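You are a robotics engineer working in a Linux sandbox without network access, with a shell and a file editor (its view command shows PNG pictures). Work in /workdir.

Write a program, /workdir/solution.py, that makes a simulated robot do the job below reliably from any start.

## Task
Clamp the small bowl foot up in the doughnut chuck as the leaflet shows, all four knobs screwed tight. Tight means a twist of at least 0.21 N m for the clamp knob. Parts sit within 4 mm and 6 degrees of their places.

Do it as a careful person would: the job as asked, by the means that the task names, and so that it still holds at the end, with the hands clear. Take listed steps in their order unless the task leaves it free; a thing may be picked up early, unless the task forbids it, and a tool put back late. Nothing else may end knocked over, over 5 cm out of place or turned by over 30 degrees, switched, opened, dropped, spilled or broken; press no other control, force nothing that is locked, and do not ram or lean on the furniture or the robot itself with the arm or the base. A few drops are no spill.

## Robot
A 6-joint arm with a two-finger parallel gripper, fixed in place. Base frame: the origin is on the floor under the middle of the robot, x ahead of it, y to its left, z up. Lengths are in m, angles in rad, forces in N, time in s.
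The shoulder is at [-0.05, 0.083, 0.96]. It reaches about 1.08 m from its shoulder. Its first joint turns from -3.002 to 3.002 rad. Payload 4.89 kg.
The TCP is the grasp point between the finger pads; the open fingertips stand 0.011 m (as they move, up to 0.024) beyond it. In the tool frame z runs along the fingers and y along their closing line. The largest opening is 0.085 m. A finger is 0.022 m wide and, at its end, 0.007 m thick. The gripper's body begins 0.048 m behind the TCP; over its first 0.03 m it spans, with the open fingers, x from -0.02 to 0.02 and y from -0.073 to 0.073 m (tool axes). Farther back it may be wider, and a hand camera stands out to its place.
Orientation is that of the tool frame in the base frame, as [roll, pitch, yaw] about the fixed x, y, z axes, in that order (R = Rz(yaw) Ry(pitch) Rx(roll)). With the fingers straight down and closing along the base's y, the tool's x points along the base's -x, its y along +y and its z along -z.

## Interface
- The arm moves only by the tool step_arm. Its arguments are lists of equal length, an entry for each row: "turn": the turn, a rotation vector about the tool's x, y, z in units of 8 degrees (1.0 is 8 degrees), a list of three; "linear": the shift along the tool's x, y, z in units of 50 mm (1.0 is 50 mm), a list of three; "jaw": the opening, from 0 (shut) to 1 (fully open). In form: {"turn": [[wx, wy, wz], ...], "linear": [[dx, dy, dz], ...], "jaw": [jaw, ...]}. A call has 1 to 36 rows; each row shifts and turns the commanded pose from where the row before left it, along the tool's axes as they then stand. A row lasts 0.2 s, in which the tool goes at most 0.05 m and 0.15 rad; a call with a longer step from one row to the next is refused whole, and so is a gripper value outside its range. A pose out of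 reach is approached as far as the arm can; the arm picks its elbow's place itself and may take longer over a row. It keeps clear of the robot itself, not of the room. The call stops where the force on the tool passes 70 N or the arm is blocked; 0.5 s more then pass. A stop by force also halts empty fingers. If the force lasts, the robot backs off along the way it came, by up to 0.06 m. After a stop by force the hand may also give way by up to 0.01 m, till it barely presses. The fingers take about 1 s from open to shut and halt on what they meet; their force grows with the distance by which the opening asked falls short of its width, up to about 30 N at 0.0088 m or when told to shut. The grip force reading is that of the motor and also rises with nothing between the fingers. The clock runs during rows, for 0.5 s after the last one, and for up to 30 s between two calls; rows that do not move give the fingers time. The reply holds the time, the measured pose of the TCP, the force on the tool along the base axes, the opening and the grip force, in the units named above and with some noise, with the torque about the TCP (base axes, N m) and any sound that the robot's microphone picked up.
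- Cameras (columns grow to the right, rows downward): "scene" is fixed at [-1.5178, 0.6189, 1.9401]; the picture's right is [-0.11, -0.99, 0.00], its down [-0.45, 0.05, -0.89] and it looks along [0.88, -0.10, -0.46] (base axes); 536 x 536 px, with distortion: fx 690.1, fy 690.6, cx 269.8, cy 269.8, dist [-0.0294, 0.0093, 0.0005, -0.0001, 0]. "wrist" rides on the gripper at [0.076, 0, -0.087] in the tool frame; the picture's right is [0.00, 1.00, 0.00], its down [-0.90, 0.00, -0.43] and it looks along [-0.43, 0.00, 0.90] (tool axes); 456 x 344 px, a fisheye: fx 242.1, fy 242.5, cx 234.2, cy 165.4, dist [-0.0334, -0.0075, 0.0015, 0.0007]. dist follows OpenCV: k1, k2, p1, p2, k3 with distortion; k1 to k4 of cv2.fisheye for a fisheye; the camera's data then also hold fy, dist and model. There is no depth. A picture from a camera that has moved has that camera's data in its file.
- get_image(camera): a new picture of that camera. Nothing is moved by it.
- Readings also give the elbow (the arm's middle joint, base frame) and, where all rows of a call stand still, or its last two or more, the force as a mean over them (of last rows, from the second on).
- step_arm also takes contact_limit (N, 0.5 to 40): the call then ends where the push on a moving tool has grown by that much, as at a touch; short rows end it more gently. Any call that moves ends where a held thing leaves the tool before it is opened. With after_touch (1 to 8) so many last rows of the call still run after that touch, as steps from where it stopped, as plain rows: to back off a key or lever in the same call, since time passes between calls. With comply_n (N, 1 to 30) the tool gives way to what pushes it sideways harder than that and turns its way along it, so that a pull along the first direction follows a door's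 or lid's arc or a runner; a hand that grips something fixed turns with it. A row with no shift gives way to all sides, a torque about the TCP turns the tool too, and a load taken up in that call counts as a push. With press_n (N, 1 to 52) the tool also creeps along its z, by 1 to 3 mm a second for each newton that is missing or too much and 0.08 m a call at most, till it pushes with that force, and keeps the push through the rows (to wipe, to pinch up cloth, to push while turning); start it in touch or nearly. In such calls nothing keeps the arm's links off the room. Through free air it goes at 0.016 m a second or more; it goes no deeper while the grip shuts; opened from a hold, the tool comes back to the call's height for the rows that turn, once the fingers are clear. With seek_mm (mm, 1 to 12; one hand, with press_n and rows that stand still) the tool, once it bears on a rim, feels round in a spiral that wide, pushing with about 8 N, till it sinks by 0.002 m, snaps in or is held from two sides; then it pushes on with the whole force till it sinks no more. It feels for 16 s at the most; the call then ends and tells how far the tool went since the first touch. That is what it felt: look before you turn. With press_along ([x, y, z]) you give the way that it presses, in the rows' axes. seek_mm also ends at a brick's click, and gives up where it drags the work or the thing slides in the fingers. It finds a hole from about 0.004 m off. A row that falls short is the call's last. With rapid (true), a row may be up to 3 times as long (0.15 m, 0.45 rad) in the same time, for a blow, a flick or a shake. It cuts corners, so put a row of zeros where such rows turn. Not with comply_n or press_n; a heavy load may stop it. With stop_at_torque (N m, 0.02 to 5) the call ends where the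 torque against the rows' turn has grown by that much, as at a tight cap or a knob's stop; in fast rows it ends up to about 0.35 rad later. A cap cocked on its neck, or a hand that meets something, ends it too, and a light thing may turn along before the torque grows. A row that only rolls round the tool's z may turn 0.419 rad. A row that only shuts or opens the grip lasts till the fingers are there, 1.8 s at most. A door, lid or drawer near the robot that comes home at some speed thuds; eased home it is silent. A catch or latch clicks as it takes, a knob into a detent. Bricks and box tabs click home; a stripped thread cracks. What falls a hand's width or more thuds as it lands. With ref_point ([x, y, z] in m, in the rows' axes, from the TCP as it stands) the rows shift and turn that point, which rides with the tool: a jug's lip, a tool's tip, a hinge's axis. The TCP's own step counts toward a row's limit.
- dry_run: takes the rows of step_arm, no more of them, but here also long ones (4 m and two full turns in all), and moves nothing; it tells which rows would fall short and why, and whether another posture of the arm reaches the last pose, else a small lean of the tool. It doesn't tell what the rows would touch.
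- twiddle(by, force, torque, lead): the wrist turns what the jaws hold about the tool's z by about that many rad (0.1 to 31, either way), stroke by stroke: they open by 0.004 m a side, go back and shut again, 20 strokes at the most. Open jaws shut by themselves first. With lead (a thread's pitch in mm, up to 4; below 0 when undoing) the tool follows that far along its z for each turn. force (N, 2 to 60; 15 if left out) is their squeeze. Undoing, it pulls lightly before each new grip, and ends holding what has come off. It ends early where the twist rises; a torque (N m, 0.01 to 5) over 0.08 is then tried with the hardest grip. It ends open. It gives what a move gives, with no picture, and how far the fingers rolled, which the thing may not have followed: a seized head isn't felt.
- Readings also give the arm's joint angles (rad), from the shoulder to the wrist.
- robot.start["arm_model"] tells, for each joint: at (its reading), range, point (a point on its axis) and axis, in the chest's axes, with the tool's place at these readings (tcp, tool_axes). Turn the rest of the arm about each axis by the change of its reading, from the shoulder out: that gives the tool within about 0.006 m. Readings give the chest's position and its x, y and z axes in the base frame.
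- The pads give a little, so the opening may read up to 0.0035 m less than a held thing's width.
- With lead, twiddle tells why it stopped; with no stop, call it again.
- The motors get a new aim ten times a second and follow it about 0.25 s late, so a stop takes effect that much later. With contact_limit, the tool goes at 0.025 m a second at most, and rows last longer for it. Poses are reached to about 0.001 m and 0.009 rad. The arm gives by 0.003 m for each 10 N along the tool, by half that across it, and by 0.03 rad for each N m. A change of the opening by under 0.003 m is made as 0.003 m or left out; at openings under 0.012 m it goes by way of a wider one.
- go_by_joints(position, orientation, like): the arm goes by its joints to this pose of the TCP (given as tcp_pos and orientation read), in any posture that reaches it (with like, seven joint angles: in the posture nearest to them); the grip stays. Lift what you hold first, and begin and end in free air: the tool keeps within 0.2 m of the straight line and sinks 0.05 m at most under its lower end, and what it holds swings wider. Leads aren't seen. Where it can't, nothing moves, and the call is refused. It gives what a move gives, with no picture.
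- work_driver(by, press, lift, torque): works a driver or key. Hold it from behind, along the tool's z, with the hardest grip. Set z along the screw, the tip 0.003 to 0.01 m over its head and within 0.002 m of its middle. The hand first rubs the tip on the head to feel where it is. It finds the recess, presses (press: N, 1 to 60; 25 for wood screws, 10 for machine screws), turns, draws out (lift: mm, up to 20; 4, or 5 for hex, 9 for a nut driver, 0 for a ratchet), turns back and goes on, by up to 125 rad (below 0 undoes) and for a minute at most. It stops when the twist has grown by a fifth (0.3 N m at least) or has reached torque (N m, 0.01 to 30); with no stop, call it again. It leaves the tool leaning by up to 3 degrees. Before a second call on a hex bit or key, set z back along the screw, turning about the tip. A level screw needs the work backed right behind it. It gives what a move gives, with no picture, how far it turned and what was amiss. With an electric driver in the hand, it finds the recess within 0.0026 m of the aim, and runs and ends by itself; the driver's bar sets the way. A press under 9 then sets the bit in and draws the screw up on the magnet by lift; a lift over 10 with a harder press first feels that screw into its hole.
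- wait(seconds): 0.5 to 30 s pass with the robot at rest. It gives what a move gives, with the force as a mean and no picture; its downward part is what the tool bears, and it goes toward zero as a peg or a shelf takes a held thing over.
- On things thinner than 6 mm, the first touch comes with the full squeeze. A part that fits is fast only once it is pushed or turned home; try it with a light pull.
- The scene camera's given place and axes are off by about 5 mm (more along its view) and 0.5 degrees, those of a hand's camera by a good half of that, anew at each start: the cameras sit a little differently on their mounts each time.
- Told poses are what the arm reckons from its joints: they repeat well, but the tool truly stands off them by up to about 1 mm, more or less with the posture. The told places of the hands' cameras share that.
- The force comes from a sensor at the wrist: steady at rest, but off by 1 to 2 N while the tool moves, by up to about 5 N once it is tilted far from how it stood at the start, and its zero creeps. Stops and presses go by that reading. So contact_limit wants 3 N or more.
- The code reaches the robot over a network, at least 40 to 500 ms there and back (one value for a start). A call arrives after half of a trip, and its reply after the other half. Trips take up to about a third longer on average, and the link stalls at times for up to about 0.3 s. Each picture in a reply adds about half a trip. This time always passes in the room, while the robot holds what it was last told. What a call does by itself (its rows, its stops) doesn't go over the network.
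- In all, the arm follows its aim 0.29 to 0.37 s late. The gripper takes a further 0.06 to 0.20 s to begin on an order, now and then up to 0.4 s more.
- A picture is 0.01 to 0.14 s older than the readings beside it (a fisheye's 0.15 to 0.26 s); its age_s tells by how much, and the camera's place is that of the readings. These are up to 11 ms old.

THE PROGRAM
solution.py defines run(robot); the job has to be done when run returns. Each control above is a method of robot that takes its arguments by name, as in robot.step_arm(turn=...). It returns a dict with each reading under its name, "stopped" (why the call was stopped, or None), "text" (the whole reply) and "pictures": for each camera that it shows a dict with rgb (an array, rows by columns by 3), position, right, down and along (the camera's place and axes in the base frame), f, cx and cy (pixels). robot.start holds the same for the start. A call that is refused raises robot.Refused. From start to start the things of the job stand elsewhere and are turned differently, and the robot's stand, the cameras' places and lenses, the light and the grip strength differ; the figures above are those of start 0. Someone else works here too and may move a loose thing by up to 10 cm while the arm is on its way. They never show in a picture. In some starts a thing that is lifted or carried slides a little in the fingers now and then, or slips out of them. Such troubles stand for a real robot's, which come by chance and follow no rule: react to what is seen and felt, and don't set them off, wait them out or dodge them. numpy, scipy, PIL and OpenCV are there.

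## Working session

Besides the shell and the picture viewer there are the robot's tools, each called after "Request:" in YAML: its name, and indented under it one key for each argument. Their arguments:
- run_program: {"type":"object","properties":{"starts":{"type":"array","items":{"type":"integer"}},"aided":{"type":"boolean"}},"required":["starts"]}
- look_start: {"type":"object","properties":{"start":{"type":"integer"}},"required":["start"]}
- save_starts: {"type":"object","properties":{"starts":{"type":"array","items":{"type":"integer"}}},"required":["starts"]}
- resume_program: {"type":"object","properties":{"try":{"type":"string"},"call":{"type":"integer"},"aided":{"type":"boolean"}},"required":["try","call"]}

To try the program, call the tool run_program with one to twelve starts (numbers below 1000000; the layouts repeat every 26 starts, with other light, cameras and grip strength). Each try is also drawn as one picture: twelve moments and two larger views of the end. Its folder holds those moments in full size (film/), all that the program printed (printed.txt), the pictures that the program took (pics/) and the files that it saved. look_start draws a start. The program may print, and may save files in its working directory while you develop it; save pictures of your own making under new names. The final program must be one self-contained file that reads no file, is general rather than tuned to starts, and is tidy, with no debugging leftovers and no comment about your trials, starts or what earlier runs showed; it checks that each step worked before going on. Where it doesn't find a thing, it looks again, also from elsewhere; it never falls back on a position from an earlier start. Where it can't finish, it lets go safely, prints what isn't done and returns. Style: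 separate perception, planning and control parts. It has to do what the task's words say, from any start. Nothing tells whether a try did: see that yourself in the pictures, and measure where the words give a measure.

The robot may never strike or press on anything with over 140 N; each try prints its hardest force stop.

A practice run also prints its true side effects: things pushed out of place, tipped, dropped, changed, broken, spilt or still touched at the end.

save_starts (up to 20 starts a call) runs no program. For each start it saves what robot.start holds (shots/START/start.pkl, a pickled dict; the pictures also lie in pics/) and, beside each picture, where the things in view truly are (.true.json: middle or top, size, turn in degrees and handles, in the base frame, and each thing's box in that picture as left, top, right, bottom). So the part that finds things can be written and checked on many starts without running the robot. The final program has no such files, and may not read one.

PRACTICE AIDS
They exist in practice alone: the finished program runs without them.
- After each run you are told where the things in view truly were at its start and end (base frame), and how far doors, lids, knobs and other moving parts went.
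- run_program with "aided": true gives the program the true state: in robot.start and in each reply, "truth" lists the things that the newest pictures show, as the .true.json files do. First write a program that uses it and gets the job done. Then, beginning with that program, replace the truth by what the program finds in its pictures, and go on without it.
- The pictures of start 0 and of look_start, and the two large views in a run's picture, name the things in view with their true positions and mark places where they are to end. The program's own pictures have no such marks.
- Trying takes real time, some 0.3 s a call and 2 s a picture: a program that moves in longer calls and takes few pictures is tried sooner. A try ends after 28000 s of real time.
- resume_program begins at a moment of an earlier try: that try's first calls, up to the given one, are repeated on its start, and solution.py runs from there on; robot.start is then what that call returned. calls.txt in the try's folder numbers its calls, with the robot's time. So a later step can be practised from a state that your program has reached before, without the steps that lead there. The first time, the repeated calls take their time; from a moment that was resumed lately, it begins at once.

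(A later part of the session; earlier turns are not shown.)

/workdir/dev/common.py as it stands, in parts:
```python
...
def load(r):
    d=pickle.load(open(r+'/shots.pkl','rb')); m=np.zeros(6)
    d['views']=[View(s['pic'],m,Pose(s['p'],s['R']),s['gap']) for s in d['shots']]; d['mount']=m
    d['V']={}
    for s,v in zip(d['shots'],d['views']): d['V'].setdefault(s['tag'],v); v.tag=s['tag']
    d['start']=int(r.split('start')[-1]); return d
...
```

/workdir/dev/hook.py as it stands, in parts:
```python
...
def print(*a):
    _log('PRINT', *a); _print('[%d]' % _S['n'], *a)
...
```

View /workdir/view/m15604.png

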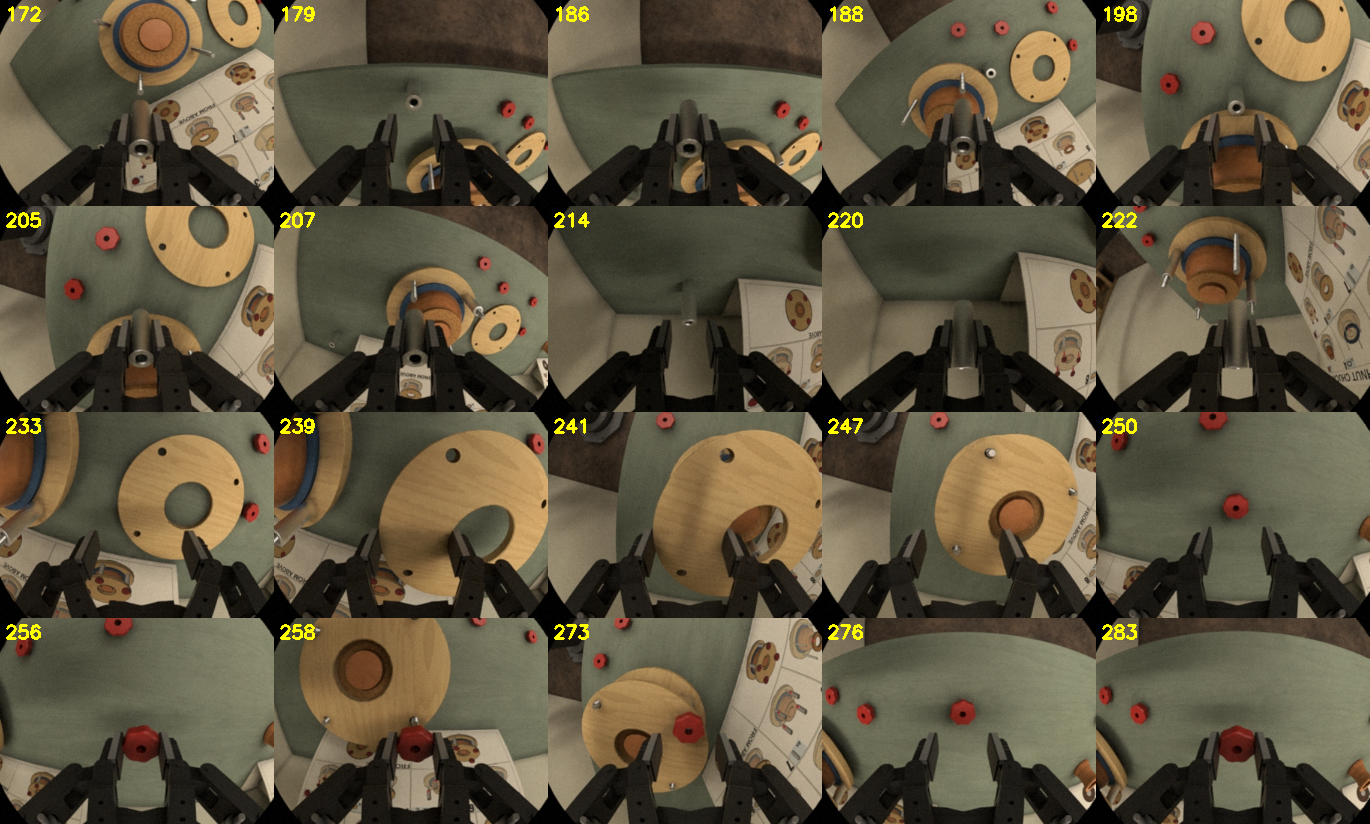

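Request:
run_program:
  starts: [15612,15613,15614,15615,15616,15617,15618,15619,15620,15621,15622,15623]

```text
start 15612: the program ran to its end; ended at 1403 s after 292 calls; force stops 0; side effects: none; picture: runs/063_start15612/film.png
truly, at the start (base frame, m): centring block middle [0.939, 0.311, 0.76], turned 111.0 degrees; rim pad middle [0.48, 0.784, 0.744], turned 132.0 degrees; small tenoned bowl middle [0.763, 0.272, 0.77], turned -66.0 degrees; cork collar middle [0.248, 0.677, 0.744], turned -23.0 degrees; clamp ring middle [0.521, 0.526, 0.746], turned -38.0 degrees; stop sleeve middle [0.836, 0.111, 0.771], turned 160.0 degrees; stop sleeve middle [0.557, 0.287, 0.771], turned -158.0 degrees; stop sleeve middle [0.636, 0.245, 0.771], turned 76.0 degrees; stop sleeve middle [0.769, 0.129, 0.771], turned 150.0 degrees; clamp knob middle [0.483, 0.332, 0.749], turned 87.0 degrees; clamp knob middle [0.362, 0.473, 0.749], turned 39.0 degrees; clamp knob middle [0.377, 0.609, 0.749], turned -56.0 degrees; clamp knob middle [0.305, 0.562, 0.749], turned -50.0 degrees
truly, at the end (base frame, m): rim pad middle [0.657, 0.376, 0.8], turned 133.0 degrees; small tenoned bowl middle [0.657, 0.377, 0.834], turned -66.0 degrees; cork collar middle [0.657, 0.376, 0.854], turned -22.0 degrees; clamp ring middle [0.656, 0.377, 0.864], turned -45.0 degrees; stop sleeve middle [0.656, 0.298, 0.827], turned -170.0 degrees; stop sleeve middle [0.576, 0.376, 0.827], turned -14.0 degrees; clamp knob middle [0.577, 0.376, 0.88], turned 9.0 degrees; clamp knob middle [0.735, 0.376, 0.88], turned -4.0 degrees; clamp knob middle [0.656, 0.455, 0.88], turned -83.0 degrees; clamp knob middle [0.656, 0.297, 0.88], turned -81.0 degrees; doughnut chuck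 leaflet middle [0.764, 0.555, 0.887], turned -45.0 degrees
Done: the bowl is clamped and all four knobs are tight.

start 15613: the program ran to its end; ended at 1382 s after 284 calls; force stops 0; side effects: none; picture: runs/063_start15613/film.png
truly, at the start (base frame, m): centring block middle [0.87, 0.262, 0.76], turned 78.0 degrees; rim pad middle [0.345, 0.777, 0.744], turned 134.0 degrees; small tenoned bowl middle [0.711, 0.197, 0.77], turned -146.0 degrees; cork collar middle [0.21, 0.677, 0.744], turned 145.0 degrees; clamp ring middle [0.49, 0.539, 0.746], turned -47.0 degrees; stop sleeve middle [0.775, 0.337, 0.771], turned 30.0 degrees; stop sleeve middle [0.6, 0.257, 0.771], turned -45.0 degrees; stop sleeve middle [0.791, 0.08, 0.771], turned -74.0 degrees; stop sleeve middle [0.819, 0.393, 0.771], turned 124.0 degrees; clamp knob middle [0.479, 0.313, 0.749], turned 109.0 degrees; clamp knob middle [0.535, 0.284, 0.749], turned -99.0 degrees; clamp knob middle [0.339, 0.51, 0.749], turned -49.0 degrees; clamp knob middle [0.266, 0.557, 0.749], turned -78.0 degrees
truly, at the end (base frame, m): rim pad middle [0.621, 0.412, 0.8], turned 134.0 degrees; small tenoned bowl middle [0.622, 0.412, 0.834], turned -146.0 degrees; cork collar middle [0.621, 0.413, 0.854], turned 145.0 degrees; clamp ring middle [0.621, 0.412, 0.864], turned -45.0 degrees; stop sleeve middle [0.621, 0.491, 0.827], turned 63.0 degrees; stop sleeve middle [0.542, 0.411, 0.827], turned -74.0 degrees; stop sleeve middle [0.62, 0.333, 0.827], turned 154.0 degrees; clamp knob middle [0.7, 0.412, 0.88], turned 11.0 degrees; clamp knob middle [0.621, 0.333, 0.88], turned -111.0 degrees; clamp knob middle [0.621, 0.491, 0.88], turned -78.0 degrees; clamp knob middle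 [0.542, 0.412, 0.88], turned -120.0 degrees; doughnut chuck leaflet middle [0.68, 0.643, 0.887], turned -44.0 degrees
Done: the bowl is clamped and all four knobs are tight.

start 15614: the program ran to its end; ended at 1384 s after 289 calls; force stops 0; side effects: none; picture: runs/063_start15614/film.png
truly, at the start (base frame, m): centring block middle [0.685, 0.333, 0.76], turned 70.0 degrees; rim pad middle [0.337, 0.803, 0.744], turned 34.0 degrees; small tenoned bowl middle [0.632, 0.184, 0.77], turned -45.0 degrees; cork collar middle [0.223, 0.675, 0.744], turned 96.0 degrees; clamp ring middle [0.379, 0.548, 0.746], turned -41.0 degrees; stop sleeve middle [0.871, 0.235, 0.771], turned 173.0 degrees; stop sleeve middle [0.787, 0.303, 0.771], turned -10.0 degrees; stop sleeve middle [0.528, 0.256, 0.771], turned 34.0 degrees; stop sleeve middle [0.773, 0.23, 0.771], turned -31.0 degrees; clamp knob middle [0.337, 0.375, 0.749], turned -111.0 degrees; clamp knob middle [0.45, 0.299, 0.749], turned -40.0 degrees; clamp knob middle [0.203, 0.515, 0.749], turned -107.0 degrees; clamp knob middle [0.164, 0.79, 0.749], turned 105.0 degrees
truly, at the end (base frame, m): rim pad middle [0.55, 0.412, 0.8], turned 32.0 degrees; small tenoned bowl middle [0.551, 0.412, 0.834], turned -45.0 degrees; cork collar middle [0.551, 0.413, 0.854], turned 95.0 degrees; clamp ring middle [0.55, 0.412, 0.864], turned -45.0 degrees; stop sleeve middle [0.55, 0.333, 0.827], turned 20.0 degrees; stop sleeve middle [0.551, 0.491, 0.827], turned 65.0 degrees; stop sleeve middle [0.471, 0.412, 0.827], turned -32.0 degrees; clamp knob middle [0.55, 0.333, 0.88], turned -155.0 degrees; clamp knob middle [0.629, 0.412, 0.88], turned -127.0 degrees; clamp knob middle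 [0.55, 0.491, 0.88], turned 175.0 degrees; clamp knob middle [0.471, 0.412, 0.88], turned 19.0 degrees; doughnut chuck leaflet middle [0.668, 0.586, 0.887], turned -45.0 degrees
Done: the bowl is clamped and all four knobs are tight.

start 15615: the program ran to its end; ended at 1546 s after 356 calls; force stops 0; side effects: none; picture: runs/063_start15615/film.png
truly, at the start (base frame, m): centring block middle [0.985, 0.443, 0.76], turned -106.0 degrees; rim pad middle [0.374, 0.89, 0.744], turned -63.0 degrees; small tenoned bowl middle [0.607, 0.368, 0.77], turned 95.0 degrees; cork collar middle [0.234, 0.782, 0.744], turned 130.0 degrees; clamp ring middle [0.553, 0.669, 0.746], turned 134.0 degrees; stop sleeve middle [0.921, 0.286, 0.771], turned -57.0 degrees; stop sleeve middle [0.756, 0.388, 0.771], turned 129.0 degrees; stop sleeve middle [0.761, 0.183, 0.771], turned 93.0 degrees; stop sleeve middle [0.846, 0.242, 0.771], turned -118.0 degrees; clamp knob middle [0.466, 0.524, 0.749], turned -167.0 degrees; clamp knob middle [0.501, 0.471, 0.749], turned -23.0 degrees; clamp knob middle [0.437, 0.756, 0.749], turned 8.0 degrees; clamp knob middle [0.358, 0.677, 0.749], turned 96.0 degrees
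truly, at the end (base frame, m): rim pad middle [0.657, 0.517, 0.8], turned -48.0 degrees; small tenoned bowl middle [0.657, 0.518, 0.834], turned 95.0 degrees; cork collar middle [0.656, 0.518, 0.854], turned -133.0 degrees; clamp ring middle [0.656, 0.517, 0.864], turned 135.0 degrees; stop sleeve middle [0.656, 0.597, 0.827], turned -102.0 degrees; stop sleeve middle [0.657, 0.439, 0.827], turned 155.0 degrees; stop sleeve middle [0.578, 0.518, 0.827], turned 108.0 degrees; clamp knob middle [0.656, 0.439, 0.88], turned 112.0 degrees; clamp knob middle [0.656, 0.597, 0.88], turned -103.0 degrees; clamp knob middle [0.577, 0.518, 0.88], turned -72.0 degrees; clamp knob middle [0.735, 0.518, 0.88], turned 19.0 degrees; doughnut chuck leaflet middle [0.764, 0.696, 0.887], turned -45.0 degrees
Trying again: the part left the fingers.
Trying again: the part left the fingers.
Trying again: the hand touched something on its way.
Done: the bowl is clamped and all four knobs are tight.

start 15616: the program ran to its end; ended at 2144 s after 532 calls; force stops 0; side effects: none; picture: runs/063_start15616/film.png
truly, at the start (base frame, m): centring block middle [0.931, 0.362, 0.76], turned -71.0 degrees; rim pad middle [0.294, 0.826, 0.744], turned 66.0 degrees; small tenoned bowl middle [0.606, 0.257, 0.77], turned -50.0 degrees; cork collar middle [0.16, 0.708, 0.744], turned -164.0 degrees; clamp ring middle [0.397, 0.625, 0.746], turned -30.0 degrees; stop sleeve middle [0.686, 0.177, 0.771], turned -39.0 degrees; stop sleeve middle [0.723, 0.111, 0.771], turned -94.0 degrees; stop sleeve middle [0.796, 0.386, 0.771], turned -81.0 degrees; stop sleeve middle [0.735, 0.185, 0.771], turned 170.0 degrees; clamp knob middle [0.706, 0.477, 0.749],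 turned -62.0 degrees; clamp knob middle [0.485, 0.495, 0.749], turned 150.0 degrees; clamp knob middle [0.461, 0.367, 0.749], turned -79.0 degrees; clamp knob middle [0.269, 0.519, 0.749], turned 126.0 degrees
truly, at the end (base frame, m): rim pad middle [0.585, 0.448, 0.8], turned 67.0 degrees; small tenoned bowl middle [0.586, 0.447, 0.834], turned -50.0 degrees; cork collar middle [0.586, 0.448, 0.854], turned -165.0 degrees; clamp ring middle [0.586, 0.448, 0.864], turned -45.0 degrees; stop sleeve middle [0.585, 0.368, 0.827], turned -9.0 degrees; stop sleeve middle [0.586, 0.526, 0.827], turned -65.0 degrees; stop sleeve middle [0.507, 0.447, 0.827], turned 155.0 degrees; clamp knob middle [0.506, 0.447, 0.88], turned 142.0 degrees; clamp knob middle [0.585, 0.368, 0.88], turned 174.0 degrees; clamp knob middle [0.585, 0.526, 0.88], turned 63.0 degrees; doughnut chuck leaflet middle [0.704, 0.618, 0.887], turned -45.0 degrees
Trying again: the fingers shut to 0 mm instead of 32 mm.
Trying again: the part left the fingers.
Stopped: a clamp knob is nowhere to be seen. Not done: clamp knob.

start 15617: the program ran to its end; ended at 1469 s after 321 calls; force stops 0; side effects: none; picture: runs/063_start15617/film.png
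truly, at the start (base frame, m): centring block middle [0.991, 0.425, 0.76], turned -178.0 degrees; rim pad middle [0.484, 0.875, 0.744], turned 148.0 degrees; small tenoned bowl middle [0.805, 0.332, 0.77], turned 159.0 degrees; cork collar middle [0.31, 0.829, 0.744], turned -23.0 degrees; clamp ring middle [0.547, 0.66, 0.746], turned -46.0 degrees; stop sleeve middle [0.977, 0.303, 0.771], turned -141.0 degrees; stop sleeve middle [0.613, 0.38, 0.771], turned -44.0 degrees; stop sleeve middle [0.885, 0.159, 0.771], turned 52.0 degrees; stop sleeve middle [0.891, 0.247, 0.771], turned -49.0 degrees; clamp knob middle [0.428, 0.74, 0.749], turned -80.0 degrees; clamp knob middle [0.347, 0.582, 0.749], turned 59.0 degrees; clamp knob middle [0.356, 0.743, 0.749], turned -138.0 degrees; clamp knob middle [0.424, 0.576, 0.749], turned -175.0 degrees
truly, at the end (base frame, m): rim pad middle [0.692, 0.483, 0.8], turned -135.0 degrees; small tenoned bowl middle [0.691, 0.482, 0.834], turned 159.0 degrees; cork collar middle [0.691, 0.483, 0.854], turned -23.0 degrees; clamp ring middle [0.692, 0.481, 0.864], turned -45.0 degrees; stop sleeve middle [0.613, 0.482, 0.827], turned -111.0 degrees; stop sleeve middle [0.691, 0.561, 0.827], turned -14.0 degrees; stop sleeve middle [0.692, 0.404, 0.827], turned 11.0 degrees; clamp knob middle [0.692, 0.403, 0.88], turned -124.0 degrees; clamp knob middle [0.613, 0.482, 0.88], turned 16.0 degrees; clamp knob middle [0.692, 0.561, 0.88], turned 141.0 degrees; clamp knob middle [0.771, 0.482, 0.88], turned 142.0 degrees; doughnut chuck leaflet middle [0.799, 0.661, 0.887], turned -45.0 degrees
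Trying again: the fingers shut to 0 mm instead of 32 mm.
Done: the bowl is clamped and all four knobs are tight.

start 15618: the program ran to its end; ended at 1445 s after 295 calls; force stops 0; side effects: none; picture: runs/063_start15618/film.png
truly, at the start (base frame, m): centring block middle [0.779, 0.291, 0.76], turned -135.0 degrees; rim pad middle [0.419, 0.771, 0.744], turned 35.0 degrees; small tenoned bowl middle [0.613, 0.217, 0.77], turned 47.0 degrees; cork collar middle [0.286, 0.682, 0.744], turned -89.0 degrees; clamp ring middle [0.549, 0.505, 0.746], turned -135.0 degrees; stop sleeve middle [0.898, 0.251, 0.771], turned 96.0 degrees; stop sleeve middle [0.844, 0.114, 0.771], turned 13.0 degrees; stop sleeve middle [0.915, 0.363, 0.771], turned 106.0 degrees; stop sleeve middle [0.857, 0.186, 0.771], turned 120.0 degrees; clamp knob middle [0.516, 0.337, 0.749], turned -166.0 degrees; clamp knob middle [0.412, 0.403, 0.749], turned 31.0 degrees; clamp knob middle [0.395, 0.597, 0.749], turned -148.0 degrees; clamp knob middle [0.337, 0.556, 0.749], turned -156.0 degrees
truly, at the end (base frame, m): rim pad middle [0.656, 0.377, 0.8], turned 38.0 degrees; small tenoned bowl middle [0.656, 0.377, 0.834], turned 47.0 degrees; cork collar middle [0.656, 0.378, 0.854], turned -89.0 degrees; clamp ring middle [0.657, 0.376, 0.864], turned -135.0 degrees; stop sleeve middle [0.656, 0.456, 0.827], turned 73.0 degrees; stop sleeve middle [0.657, 0.297, 0.827], turned 77.0 degrees; stop sleeve middle [0.577, 0.377, 0.827], turned 96.0 degrees; clamp knob middle [0.656, 0.297, 0.88], turned 130.0 degrees; clamp knob middle [0.735, 0.376, 0.88], turned 8.0 degrees; clamp knob middle [0.577, 0.376, 0.88], turned 130.0 degrees; clamp knob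 middle [0.656, 0.455, 0.88], turned 118.0 degrees; doughnut chuck leaflet middle [0.764, 0.555, 0.887], turned -45.0 degrees
Trying again: the part left the fingers.
Done: the bowl is clamped and all four knobs are tight.

start 15619: the program ran to its end; ended at 1620 s after 358 calls; force stops 0; side effects: none; picture: runs/063_start15619/film.png
truly, at the start (base frame, m): centring block middle [0.792, 0.198, 0.76], turned -156.0 degrees; rim pad middle [0.392, 0.878, 0.744], turned 108.0 degrees; small tenoned bowl middle [0.662, 0.277, 0.77], turned 130.0 degrees; cork collar middle [0.321, 0.693, 0.744], turned -65.0 degrees; clamp ring middle [0.553, 0.578, 0.746], turned -57.0 degrees; stop sleeve middle [0.875, 0.289, 0.771], turned 16.0 degrees; stop sleeve middle [0.95, 0.357, 0.771], turned 76.0 degrees; stop sleeve middle [0.788, 0.074, 0.771], turned 0.0 degrees; stop sleeve middle [0.805, 0.438, 0.771], turned 112.0 degrees; clamp knob middle [0.514, 0.392, 0.749], turned 173.0 degrees; clamp knob middle [0.412, 0.505, 0.749], turned -54.0 degrees; clamp knob middle [0.569, 0.364, 0.749], turned -158.0 degrees; clamp knob middle [0.407, 0.636, 0.749], turned 127.0 degrees
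truly, at the end (base frame, m): rim pad middle [0.655, 0.448, 0.8], turned 139.0 degrees; small tenoned bowl middle [0.656, 0.447, 0.834], turned 130.0 degrees; cork collar middle [0.657, 0.447, 0.854], turned 164.0 degrees; clamp ring middle [0.656, 0.448, 0.864], turned -45.0 degrees; stop sleeve middle [0.656, 0.368, 0.827], turned 46.0 degrees; stop sleeve middle [0.577, 0.447, 0.827], turned 76.0 degrees; stop sleeve middle [0.655, 0.526, 0.827], turned 142.0 degrees; clamp knob middle [0.656, 0.526, 0.88], turned 117.0 degrees; clamp knob middle [0.577, 0.447, 0.88], turned -96.0 degrees; clamp knob middle [0.735, 0.447, 0.88], turned -153.0 degrees; clamp knob middle [0.656, 0.368, 0.88], turned 84.0 degrees; doughnut chuck leaflet middle [0.764, 0.625, 0.887], turned -45.0 degrees
Trying again: the part left the fingers.
Trying again: the part left the fingers.
Trying again: the part left the fingers.
Done: the bowl is clamped and all four knobs are tight.

start 15620: the program ran to its end; ended at 1472 s after 308 calls; force stops 0; side effects: none; picture: runs/063_start15620/film.png
truly, at the start (base frame, m): centring block middle [0.318, -0.796, 0.76], turned -152.0 degrees; rim pad middle [0.769, -0.396, 0.744], turned 163.0 degrees; small tenoned bowl middle [0.221, -0.692, 0.77], turned 147.0 degrees; cork collar middle [0.68, -0.242, 0.744], turned -137.0 degrees; clamp ring middle [0.56, -0.522, 0.746], turned -135.0 degrees; stop sleeve middle [0.081, -0.903, 0.771], turned 174.0 degrees; stop sleeve middle [0.095, -0.845, 0.771], turned -85.0 degrees; stop sleeve middle [0.159, -0.786, 0.771], turned 129.0 degrees; stop sleeve middle [0.223, -0.878, 0.771], turned 171.0 degrees; clamp knob middle [0.281, -0.582, 0.749], turned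 16.0 degrees; clamp knob middle [0.393, -0.496, 0.749], turned -16.0 degrees; clamp knob middle [0.399, -0.396, 0.749], turned -155.0 degrees; clamp knob middle [0.602, -0.362, 0.749], turned 156.0 degrees; shaft guide middle [0.751, -0.161, 0.744], turned -135.0 degrees; mill barrel middle [0.868, -0.25, 0.775], turned -135.0 degrees; mill spring middle [0.772, -0.098, 0.748], turned -135.0 degrees
truly, at the end (base frame, m): rim pad middle [0.377, -0.656, 0.8], turned 162.0 degrees; small tenoned bowl middle [0.377, -0.657, 0.834], turned 147.0 degrees; cork collar middle [0.377, -0.657, 0.854], turned -136.0 degrees; clamp ring middle [0.376, -0.656, 0.864], turned -135.0 degrees; stop sleeve middle [0.455, -0.655, 0.827], turned 160.0 degrees; stop sleeve middle [0.376, -0.578, 0.827], turned -56.0 degrees; stop sleeve middle [0.296, -0.656, 0.827], turned -159.0 degrees; clamp knob middle [0.376, -0.577, 0.88], turned -63.0 degrees; clamp knob middle [0.376, -0.735, 0.88], turned -101.0 degrees; clamp knob middle [0.455, -0.656, 0.88], turned 121.0 degrees; clamp knob middle [0.297, -0.656, 0.88], turned 72.0 degrees; doughnut chuck leaflet middle [0.555, -0.764, 0.887], turned -135.0 degrees
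Trying again: the fingers shut to 0 mm instead of 23 mm.
Done: the bowl is clamped and all four knobs are tight.

start 15621: the program ran to its end; ended at 1571 s after 320 calls; force stops 0; side effects: none; picture: runs/063_start15621/film.png
truly, at the start (base frame, m): centring block middle [0.719, 0.256, 0.76], turned 54.0 degrees; rim pad middle [0.365, 0.782, 0.744], turned -99.0 degrees; small tenoned bowl middle [0.923, 0.234, 0.77], turned -143.0 degrees; cork collar middle [0.261, 0.644, 0.744], turned 63.0 degrees; clamp ring middle [0.575, 0.576, 0.746], turned -45.0 degrees; stop sleeve middle [0.879, 0.099, 0.771], turned 7.0 degrees; stop sleeve middle [0.83, 0.119, 0.771], turned 75.0 degrees; stop sleeve middle [0.814, 0.164, 0.771], turned -7.0 degrees; stop sleeve middle [0.801, 0.326, 0.771], turned -162.0 degrees; clamp knob middle [0.59, 0.328, 0.749], turned 52.0 degrees; clamp knob middle [0.382, 0.517, 0.749], turned -6.0 degrees; clamp knob middle [0.527, 0.338, 0.749], turned -49.0 degrees; clamp knob middle [0.489, 0.449, 0.749], turned -95.0 degrees
truly, at the end (base frame, m): rim pad middle [0.692, 0.411, 0.8], turned -99.0 degrees; small tenoned bowl middle [0.692, 0.412, 0.834], turned -128.0 degrees; cork collar middle [0.692, 0.413, 0.854], turned 61.0 degrees; clamp ring middle [0.692, 0.412, 0.864], turned -45.0 degrees; stop sleeve middle [0.692, 0.491, 0.827], turned 112.0 degrees; stop sleeve middle [0.692, 0.333, 0.827], turned 105.0 degrees; stop sleeve middle [0.613, 0.412, 0.827], turned 168.0 degrees; clamp knob middle [0.771, 0.412, 0.88], turned -51.0 degrees; clamp knob middle [0.613, 0.412, 0.88], turned -82.0 degrees; clamp knob middle [0.692, 0.491, 0.88], turned -82.0 degrees; clamp knob middle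 [0.692, 0.333, 0.88], turned -129.0 degrees; doughnut chuck leaflet middle [0.799, 0.59, 0.887], turned -45.0 degrees
Trying again: the part left the fingers.
Trying again: the fingers shut to 0 mm instead of 23 mm.
Done: the bowl is clamped and all four knobs are tight.

start 15622: the program ran to its end; ended at 1526 s after 291 calls; force stops 0; side effects: none; picture: runs/063_start15622/film.png
truly, at the start (base frame, m): centring block middle [0.717, 0.245, 0.76], turned -42.0 degrees; rim pad middle [0.303, 0.739, 0.744], turned -101.0 degrees; small tenoned bowl middle [0.536, 0.219, 0.77], turned 68.0 degrees; cork collar middle [0.155, 0.612, 0.744], turned -43.0 degrees; clamp ring middle [0.451, 0.56, 0.746], turned -45.0 degrees; stop sleeve middle [0.707, 0.096, 0.771], turned -37.0 degrees; stop sleeve middle [0.878, 0.327, 0.771], turned -124.0 degrees; stop sleeve middle [0.802, 0.301, 0.771], turned 51.0 degrees; stop sleeve middle [0.673, 0.149, 0.771], turned 78.0 degrees; clamp knob middle [0.455, 0.352, 0.749], turned 0.0 degrees; clamp knob middle [0.415, 0.399, 0.749], turned 17.0 degrees; clamp knob middle [0.353, 0.473, 0.749], turned 133.0 degrees; clamp knob middle [0.239, 0.539, 0.749], turned -60.0 degrees; doughnut chuck leaflet middle [0.685, 0.569, 0.887], turned -45.0 degrees
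truly, at the end (base frame, m): rim pad middle [0.585, 0.376, 0.8], turned -101.0 degrees; small tenoned bowl middle [0.586, 0.377, 0.834], turned 68.0 degrees; cork collar middle [0.586, 0.377, 0.854], turned -44.0 degrees; clamp ring middle [0.586, 0.377, 0.864], turned -45.0 degrees; stop sleeve middle [0.507, 0.376, 0.827], turned -67.0 degrees; stop sleeve middle [0.585, 0.297, 0.827], turned -94.0 degrees; stop sleeve middle [0.585, 0.455, 0.827], turned 81.0 degrees; clamp knob middle [0.506, 0.376, 0.88], turned -24.0 degrees; clamp knob middle [0.585, 0.455, 0.88], turned -63.0 degrees; clamp knob middle [0.664, 0.376, 0.88], turned 54.0 degrees; clamp knob middle [0.585, 0.297, 0.88], turned -142.0 degrees; doughnut chuck leaflet middle [0.685, 0.569, 0.887], turned -45.0 degrees
Done: the bowl is clamped and all four knobs are tight.

start 15623: the program ran to its end; ended at 1446 s after 297 calls; force stops 0; side effects: none; picture: runs/063_start15623/film.png
truly, at the start (base frame, m): centring block middle [0.802, 0.313, 0.76], turned -152.0 degrees; rim pad middle [0.434, 0.789, 0.744], turned 47.0 degrees; small tenoned bowl middle [0.662, 0.196, 0.77], turned 58.0 degrees; cork collar middle [0.215, 0.652, 0.744], turned -141.0 degrees; clamp ring middle [0.477, 0.549, 0.746], turned -43.0 degrees; stop sleeve middle [0.884, 0.122, 0.771], turned -165.0 degrees; stop sleeve middle [0.739, 0.129, 0.771], turned 26.0 degrees; stop sleeve middle [0.769, 0.024, 0.771], turned 43.0 degrees; stop sleeve middle [0.814, 0.186, 0.771], turned -162.0 degrees; clamp knob middle [0.427, 0.381, 0.749], turned -27.0 degrees; clamp knob middle [0.292, 0.606, 0.749], turned 59.0 degrees; clamp knob middle [0.556, 0.279, 0.749], turned 85.0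 degrees; clamp knob middle [0.326, 0.673, 0.749], turned 95.0 degrees
truly, at the end (base frame, m): rim pad middle [0.656, 0.377, 0.8], turned 46.0 degrees; small tenoned bowl middle [0.657, 0.376, 0.834], turned 58.0 degrees; cork collar middle [0.657, 0.375, 0.854], turned -126.0 degrees; clamp ring middle [0.657, 0.376, 0.864], turned -45.0 degrees; stop sleeve middle [0.656, 0.298, 0.827], turned -90.0 degrees; stop sleeve middle [0.657, 0.455, 0.827], turned 41.0 degrees; stop sleeve middle [0.577, 0.376, 0.827], turned 72.0 degrees; clamp knob middle [0.656, 0.297, 0.88], turned -107.0 degrees; clamp knob middle [0.656, 0.455, 0.88], turned -23.0 degrees; clamp knob middle [0.735, 0.376, 0.88], turned 2.0 degrees; clamp knob middle [0.577, 0.376, 0.88], turned 59.0 degrees; doughnut chuck leaflet middle [0.736, 0.586, 0.887], turned -45.0 degrees
Done: the bowl is clamped and all four knobs are tight.
```

```bash
cd /workdir; ls runs/063_start15616/pics/*.png | wc -l; python3 - <<'E'
import glob,cv2,numpy as np,json
f=sorted(glob.glob('runs/063_start15616/pics/*_wrist.png'))
for p in f:
    j=json.load(open(p[:-3]+'json')); print(p.split('/')[-1][:3],np.round(j['position'],2).tolist(),end='; ')
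E
echo; grep -n twiddle runs/063_start15616/calls.txt | tr '\n' ';'
```

```text
179
000 [0.46, 0.15, 1.13]; 002 [0.42, 0.32, 1.19]; 005 [0.67, 0.25, 1.09]; 007 [0.53, 0.47, 1.05]; 010 [0.55, 0.41, 1.03]; 012 [0.6, 0.4, 1.05]; 015 [0.38, 0.53, 1.09]; 017 [0.2, 0.71, 1.09]; 020 [0.81, 0.33, 0.99]; 023 [0.29, 0.45, 0.99]; 026 [0.73, 0.36, 0.99]; 030 [0.38, 0.55, 0.91]; 039 [0.38, 0.55, 0.91]; 048 [0.63, 0.46, 0.92]; 058 [0.67, 0.41, 1.05]; 061 [0.76, 0.38, 1.02]; 063 [0.66, 0.17, 0.89]; 066 [0.38, 0.69, 0.89]; 068 [0.44, 0.69, 0.89]; 071 [0.64, 0.14, 0.89]; 075 [0.51, 0.59, 1.1]; 079 [0.36, 0.2, 0.89]; 082 [0.34, 0.72, 1.05]; 084 [0.15, 0.91, 1.05]; 087 [0.74, 0.25, 0.89]; 089 [0.55, 0.1, 1.02]; 092 [0.35, 0.77, 1.02]; 094 [0.1, 0.79, 1.05]; 097 [0.33, 0.26, 0.9]; 099 [0.81, 0.37, 0.98]; 102 [0.42, 0.71, 0.9]; 104 [0.62, 0.13, 0.89]; 107 [0.34, 0.21, 0.9]; 109 [0.43, 0.3, 1.14]; 112 [0.19, 0.62, 1.05]; 114 [0.53, 0.09, 0.98]; 118 [0.03, 0.86, 1.05]; 120 [0.41, 0.69, 1.02]; 124 [0.79, 0.36, 0.91]; 130 [0.82, 0.36, 0.91]; 133 [0.51, 0.37, 1.0]; 143 [0.28, 0.73, 0.93]; 150 [0.28, 0.73, 0.93]; 152 [0.57, 0.35, 1.01]; 159 [0.57, 0.35, 1.01]; 162 [0.55, 0.21, 0.97]; 168 [0.55, 0.2, 0.97]; 171 [0.53, 0.39, 1.06]; 176 [0.53, 0.39, 1.06]; 180 [0.08, 0.68, 0.93]; 186 [0.08, 0.68, 0.93]; 188 [0.51, 0.42, 1.01]; 201 [0.74, 0.33, 0.95]; 208 [0.74, 0.33, 0.95]; 210 [0.55, 0.46, 1.06]; 217 [0.63, 0.12, 0.95]; 223 [0.63, 0.12, 0.95]; 226 [0.57, 0.29, 1.06]; 232 [0.65, 0.1, 0.93]; 239 [0.66, 0.11, 0.93]; 241 [0.42, 0.4, 1.04]; 248 [0.61, 0.11, 0.93]; 254 [0.62, 0.11, 0.93]; 256 [0.56, 0.42, 1.04]; 267 [0.3, 0.61, 0.92]; 273 [0.3, 0.62, 0.92]; 278 [0.42, 0.29, 1.14]; 280 [0.71, 0.4, 1.16]; 283 [0.53, 0.58, 1.16]; 287 [0.55, 0.35, 1.2]; 289 [0.44, 0.32, 1.1]; 291 [0.38, 0.69, 0.89]; 293 [0.66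, 0.17, 0.89]; 295 [0.76, 0.38, 1.02]; 299 [0.25, 0.44, 0.89]; 301 [0.63, 0.14, 0.89]; 303 [0.44, 0.69, 0.89]; 305 [0.36, 0.2, 0.89]; 308 [0.25, 0.7, 1.05]; 311 [0.21, 0.8, 0.98]; 313 [0.03, 0.75, 1.02]; 316 [0.72, 0.35, 0.98]; 318 [0.81, 0.37, 0.98]; 320 [0.55, 0.62, 1.14]; 322 [0.41, 0.74, 1.02]; 325 [0.52, 0.14, 0.9]; 327 [0.32, 0.79, 0.9]; 329 [0.27, 0.48, 1.02]; 331 [0.53, 0.09, 1.02]; 333 [0.31, 0.59, 0.89]; 335 [0.62, 0.13, 0.89]; 337 [0.68, 0.42, 1.05]; 340 [0.3, 0.8, 0.89]; 342 [-0.06, 0.78, 1.02]; 345 [0.21, 0.47, 0.93]; 351 [0.22, 0.47, 0.92]; 353 [0.53, 0.47, 1.02]; 369 [0.52, 0.56, 1.02]; 372 [0.53, 0.52, 1.05]; 374 [0.44, 0.69, 0.89]; 377 [0.76, 0.38, 1.02]; 380 [0.32, 0.51, 1.02]; 382 [0.64, 0.14, 0.89]; 384 [0.73, 0.38, 1.1]; 387 [0.25, 0.43, 0.89]; 389 [0.66, 0.17, 0.9]; 391 [0.34, 0.76, 1.02]; 393 [0.14, 0.67, 1.05]; 395 [0.69, 0.28, 1.02]; 397 [0.38, 0.69, 0.89]; 400 [-0.03, 0.86, 0.98]; 402 [0.36, 0.2, 0.9]; 404 [-0.05, 0.68, 1.02]; 406 [0.35, 0.79, 0.98]; 408 [0.15, 0.62, 1.02]; 410 [0.81, 0.37, 0.98]; 412 [0.52, 0.62, 1.02]; 414 [0.4, 0.7, 0.89]; 416 [0.52, 0.14, 0.89]; 419 [0.62, 0.12, 0.89]; 421 [0.31, 0.59, 0.89]; 423 [0.63, 0.2, 1.02]; 426 [0.36, 0.41, 0.92]; 432 [0.36, 0.41, 0.92]; 434 [0.45, 0.39, 1.02]; 448 [0.46, 0.51, 1.01]; 451 [0.47, 0.4, 1.05]; 454 [0.52, 0.69, 1.1]; 457 [0.33, 0.26, 0.89]; 459 [0.33, 0.66, 0.89]; 461 [0.63, 0.14, 0.89]; 463 [0.8, 0.34, 0.98]; 465 [0.51, 0.18, 1.02]; 467 [0.73, 0.38, 1.1]; 470 [0.34, 0.68, 0.89]; 473 [0.31, 0.75, 1.05]; 475 [0.01, 0.93, 1.02]; 478 [0.69, 0.28, 1.02]; 480 [0.44, 0.69, 0.9]; 482 [0.52, 0.14, 0.9]; 484 [0.41, 0.68, 1.02]; 486 [0.69, 0.37, 0.9]; 488 [0.4, 0.33, 1.02]; 490 [0.07, 0.6, 1.02]; 492 [0.62, 0.12, 0.9]; 494 [0.32, 0.79, 0.89]; 498 [0.8, 0.37, 0.98]; 500 [0.38, 0.69, 0.9]; 502 [0.46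, 0.72, 1.02]; 504 [0.33, 0.23, 0.9]; 507 [0.44, 0.29, 0.93]; 513 [0.44, 0.29, 0.93]; 515 [0.53, 0.31, 1.02]; 531 [0.55, 0.44, 1.02]; 535 [0.63, 0.33, 1.05]; 538 [0.4, 0.54, 1.1]; 541 [0.58, 0.11, 0.89]; 543 [0.63, 0.14, 0.89]; 545 [0.31, 0.62, 0.89]; 548 [0.76, 0.38, 1.02]; 551 [0.38, 0.55, 1.02]; 553 [0.38, 0.69, 0.9]; 555 [0.51, 0.18, 1.02]; 557 [0.66, 0.17, 0.89]; 560 [0.26, 0.39, 0.9]; 562 [0.26, 0.66, 1.05]; 564 [0.27, 0.8, 1.02]; 566 [0.01, 0.71, 1.02]; 569 [0.44, 0.69, 0.89]; 572 [0.73, 0.38, 1.1]; 575 [0.76, 0.39, 0.98]; 577 [0.41, 0.74, 1.02]; 579 [0.4, 0.33, 1.02]; 581 [0.29, 0.79, 0.89]; 584 [0.74, 0.25, 0.89]; 586 [0.36, 0.2, 0.89]; 588 [0.3, 0.8, 0.89]; 592 [0.72, 0.23, 0.89]; 
310:310 946.6 s twiddle;312:312 1016.4 s twiddle;315:315 1084.5 s twiddle;317:317 1111.4 s twiddle;385:385 1343.7 s twiddle;387:387 1412.0 s twiddle;389:389 1478.7 s twiddle;391:391 1507.5 s twiddle;462:462 1753.0 s twiddle;465:465 1822.9 s twiddle;467:467 1889.1 s twiddle;470:470 1919.3 s twiddle;
```

View /workdir/runs/063_start15616/film.png

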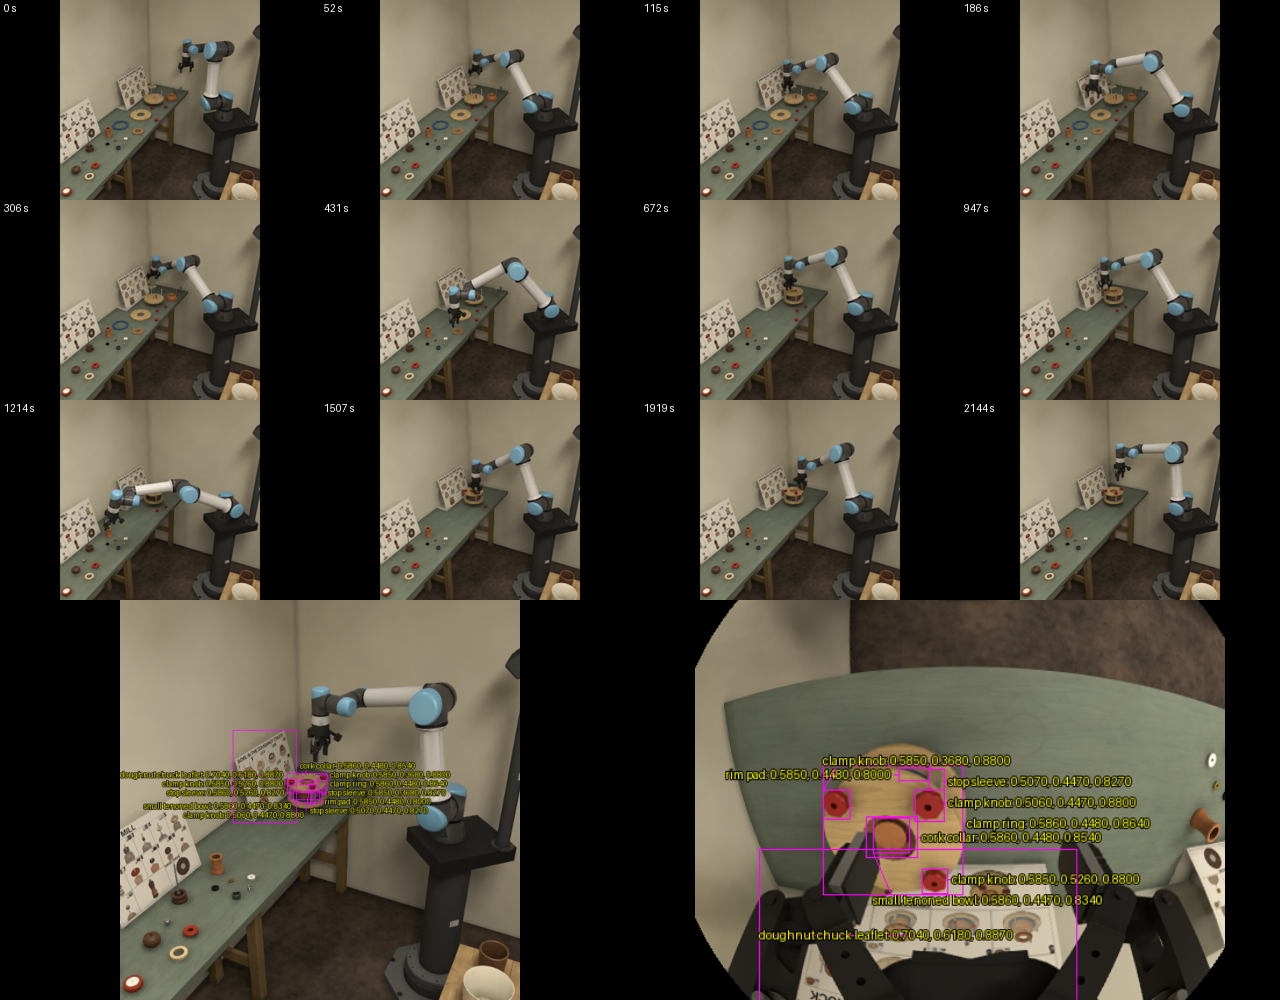

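```bash
cd /workdir; python3 - <<'E'
import glob,cv2,numpy as np
f=sorted(glob.glob('runs/063_start15616/pics/*_wrist.png'))
sel=[p for p in f if int(p.split('/')[-1][:3]) in (12,20,23,26,30,39,48,58,61,63,66,68)]
ims=[cv2.putText(cv2.imread(p),p.split('/')[-1][:3],(5,20),0,.6,(0,255,255),2) for p in sel]
cv2.imwrite('view/m15616.png',np.vstack([np.hstack(ims[i:i+4]) for i in range(0,12,4)]))
E
sed -n 20,56p runs/063_start15616/calls.txt | tr '\n' ';'
```

```text
20 52.0 s get_image;21 62.3 s step_arm;22 64.5 s step_arm;23 64.6 s get_image;24 66.7 s step_arm;25 71.2 s step_arm;26 73.0 s step_arm;27 74.6 s step_arm;28 76.4 s step_arm;29 78.3 s step_arm;30 78.4 s get_image;31 84.1 s step_arm;32 86.9 s step_arm;33 88.7 s step_arm;34 91.3 s step_arm;35 101.8 s step_arm;36 102.0 s get_image;37 104.0 s step_arm;38 108.4 s step_arm;39 110.4 s step_arm;40 112.4 s step_arm;41 114.8 s step_arm;42 118.7 s step_arm;43 120.7 s step_arm;44 120.9 s get_image;45 127.6 s step_arm;46 127.8 s get_image;47 133.7 s step_arm;48 133.8 s get_image;49 142.7 s step_arm;50 142.9 s get_image;51 145.8 s step_arm;52 145.9 s get_image;53 154.9 s step_arm;54 155.0 s get_image;55 164.1 s step_arm;56 166.9 s step_arm;
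```

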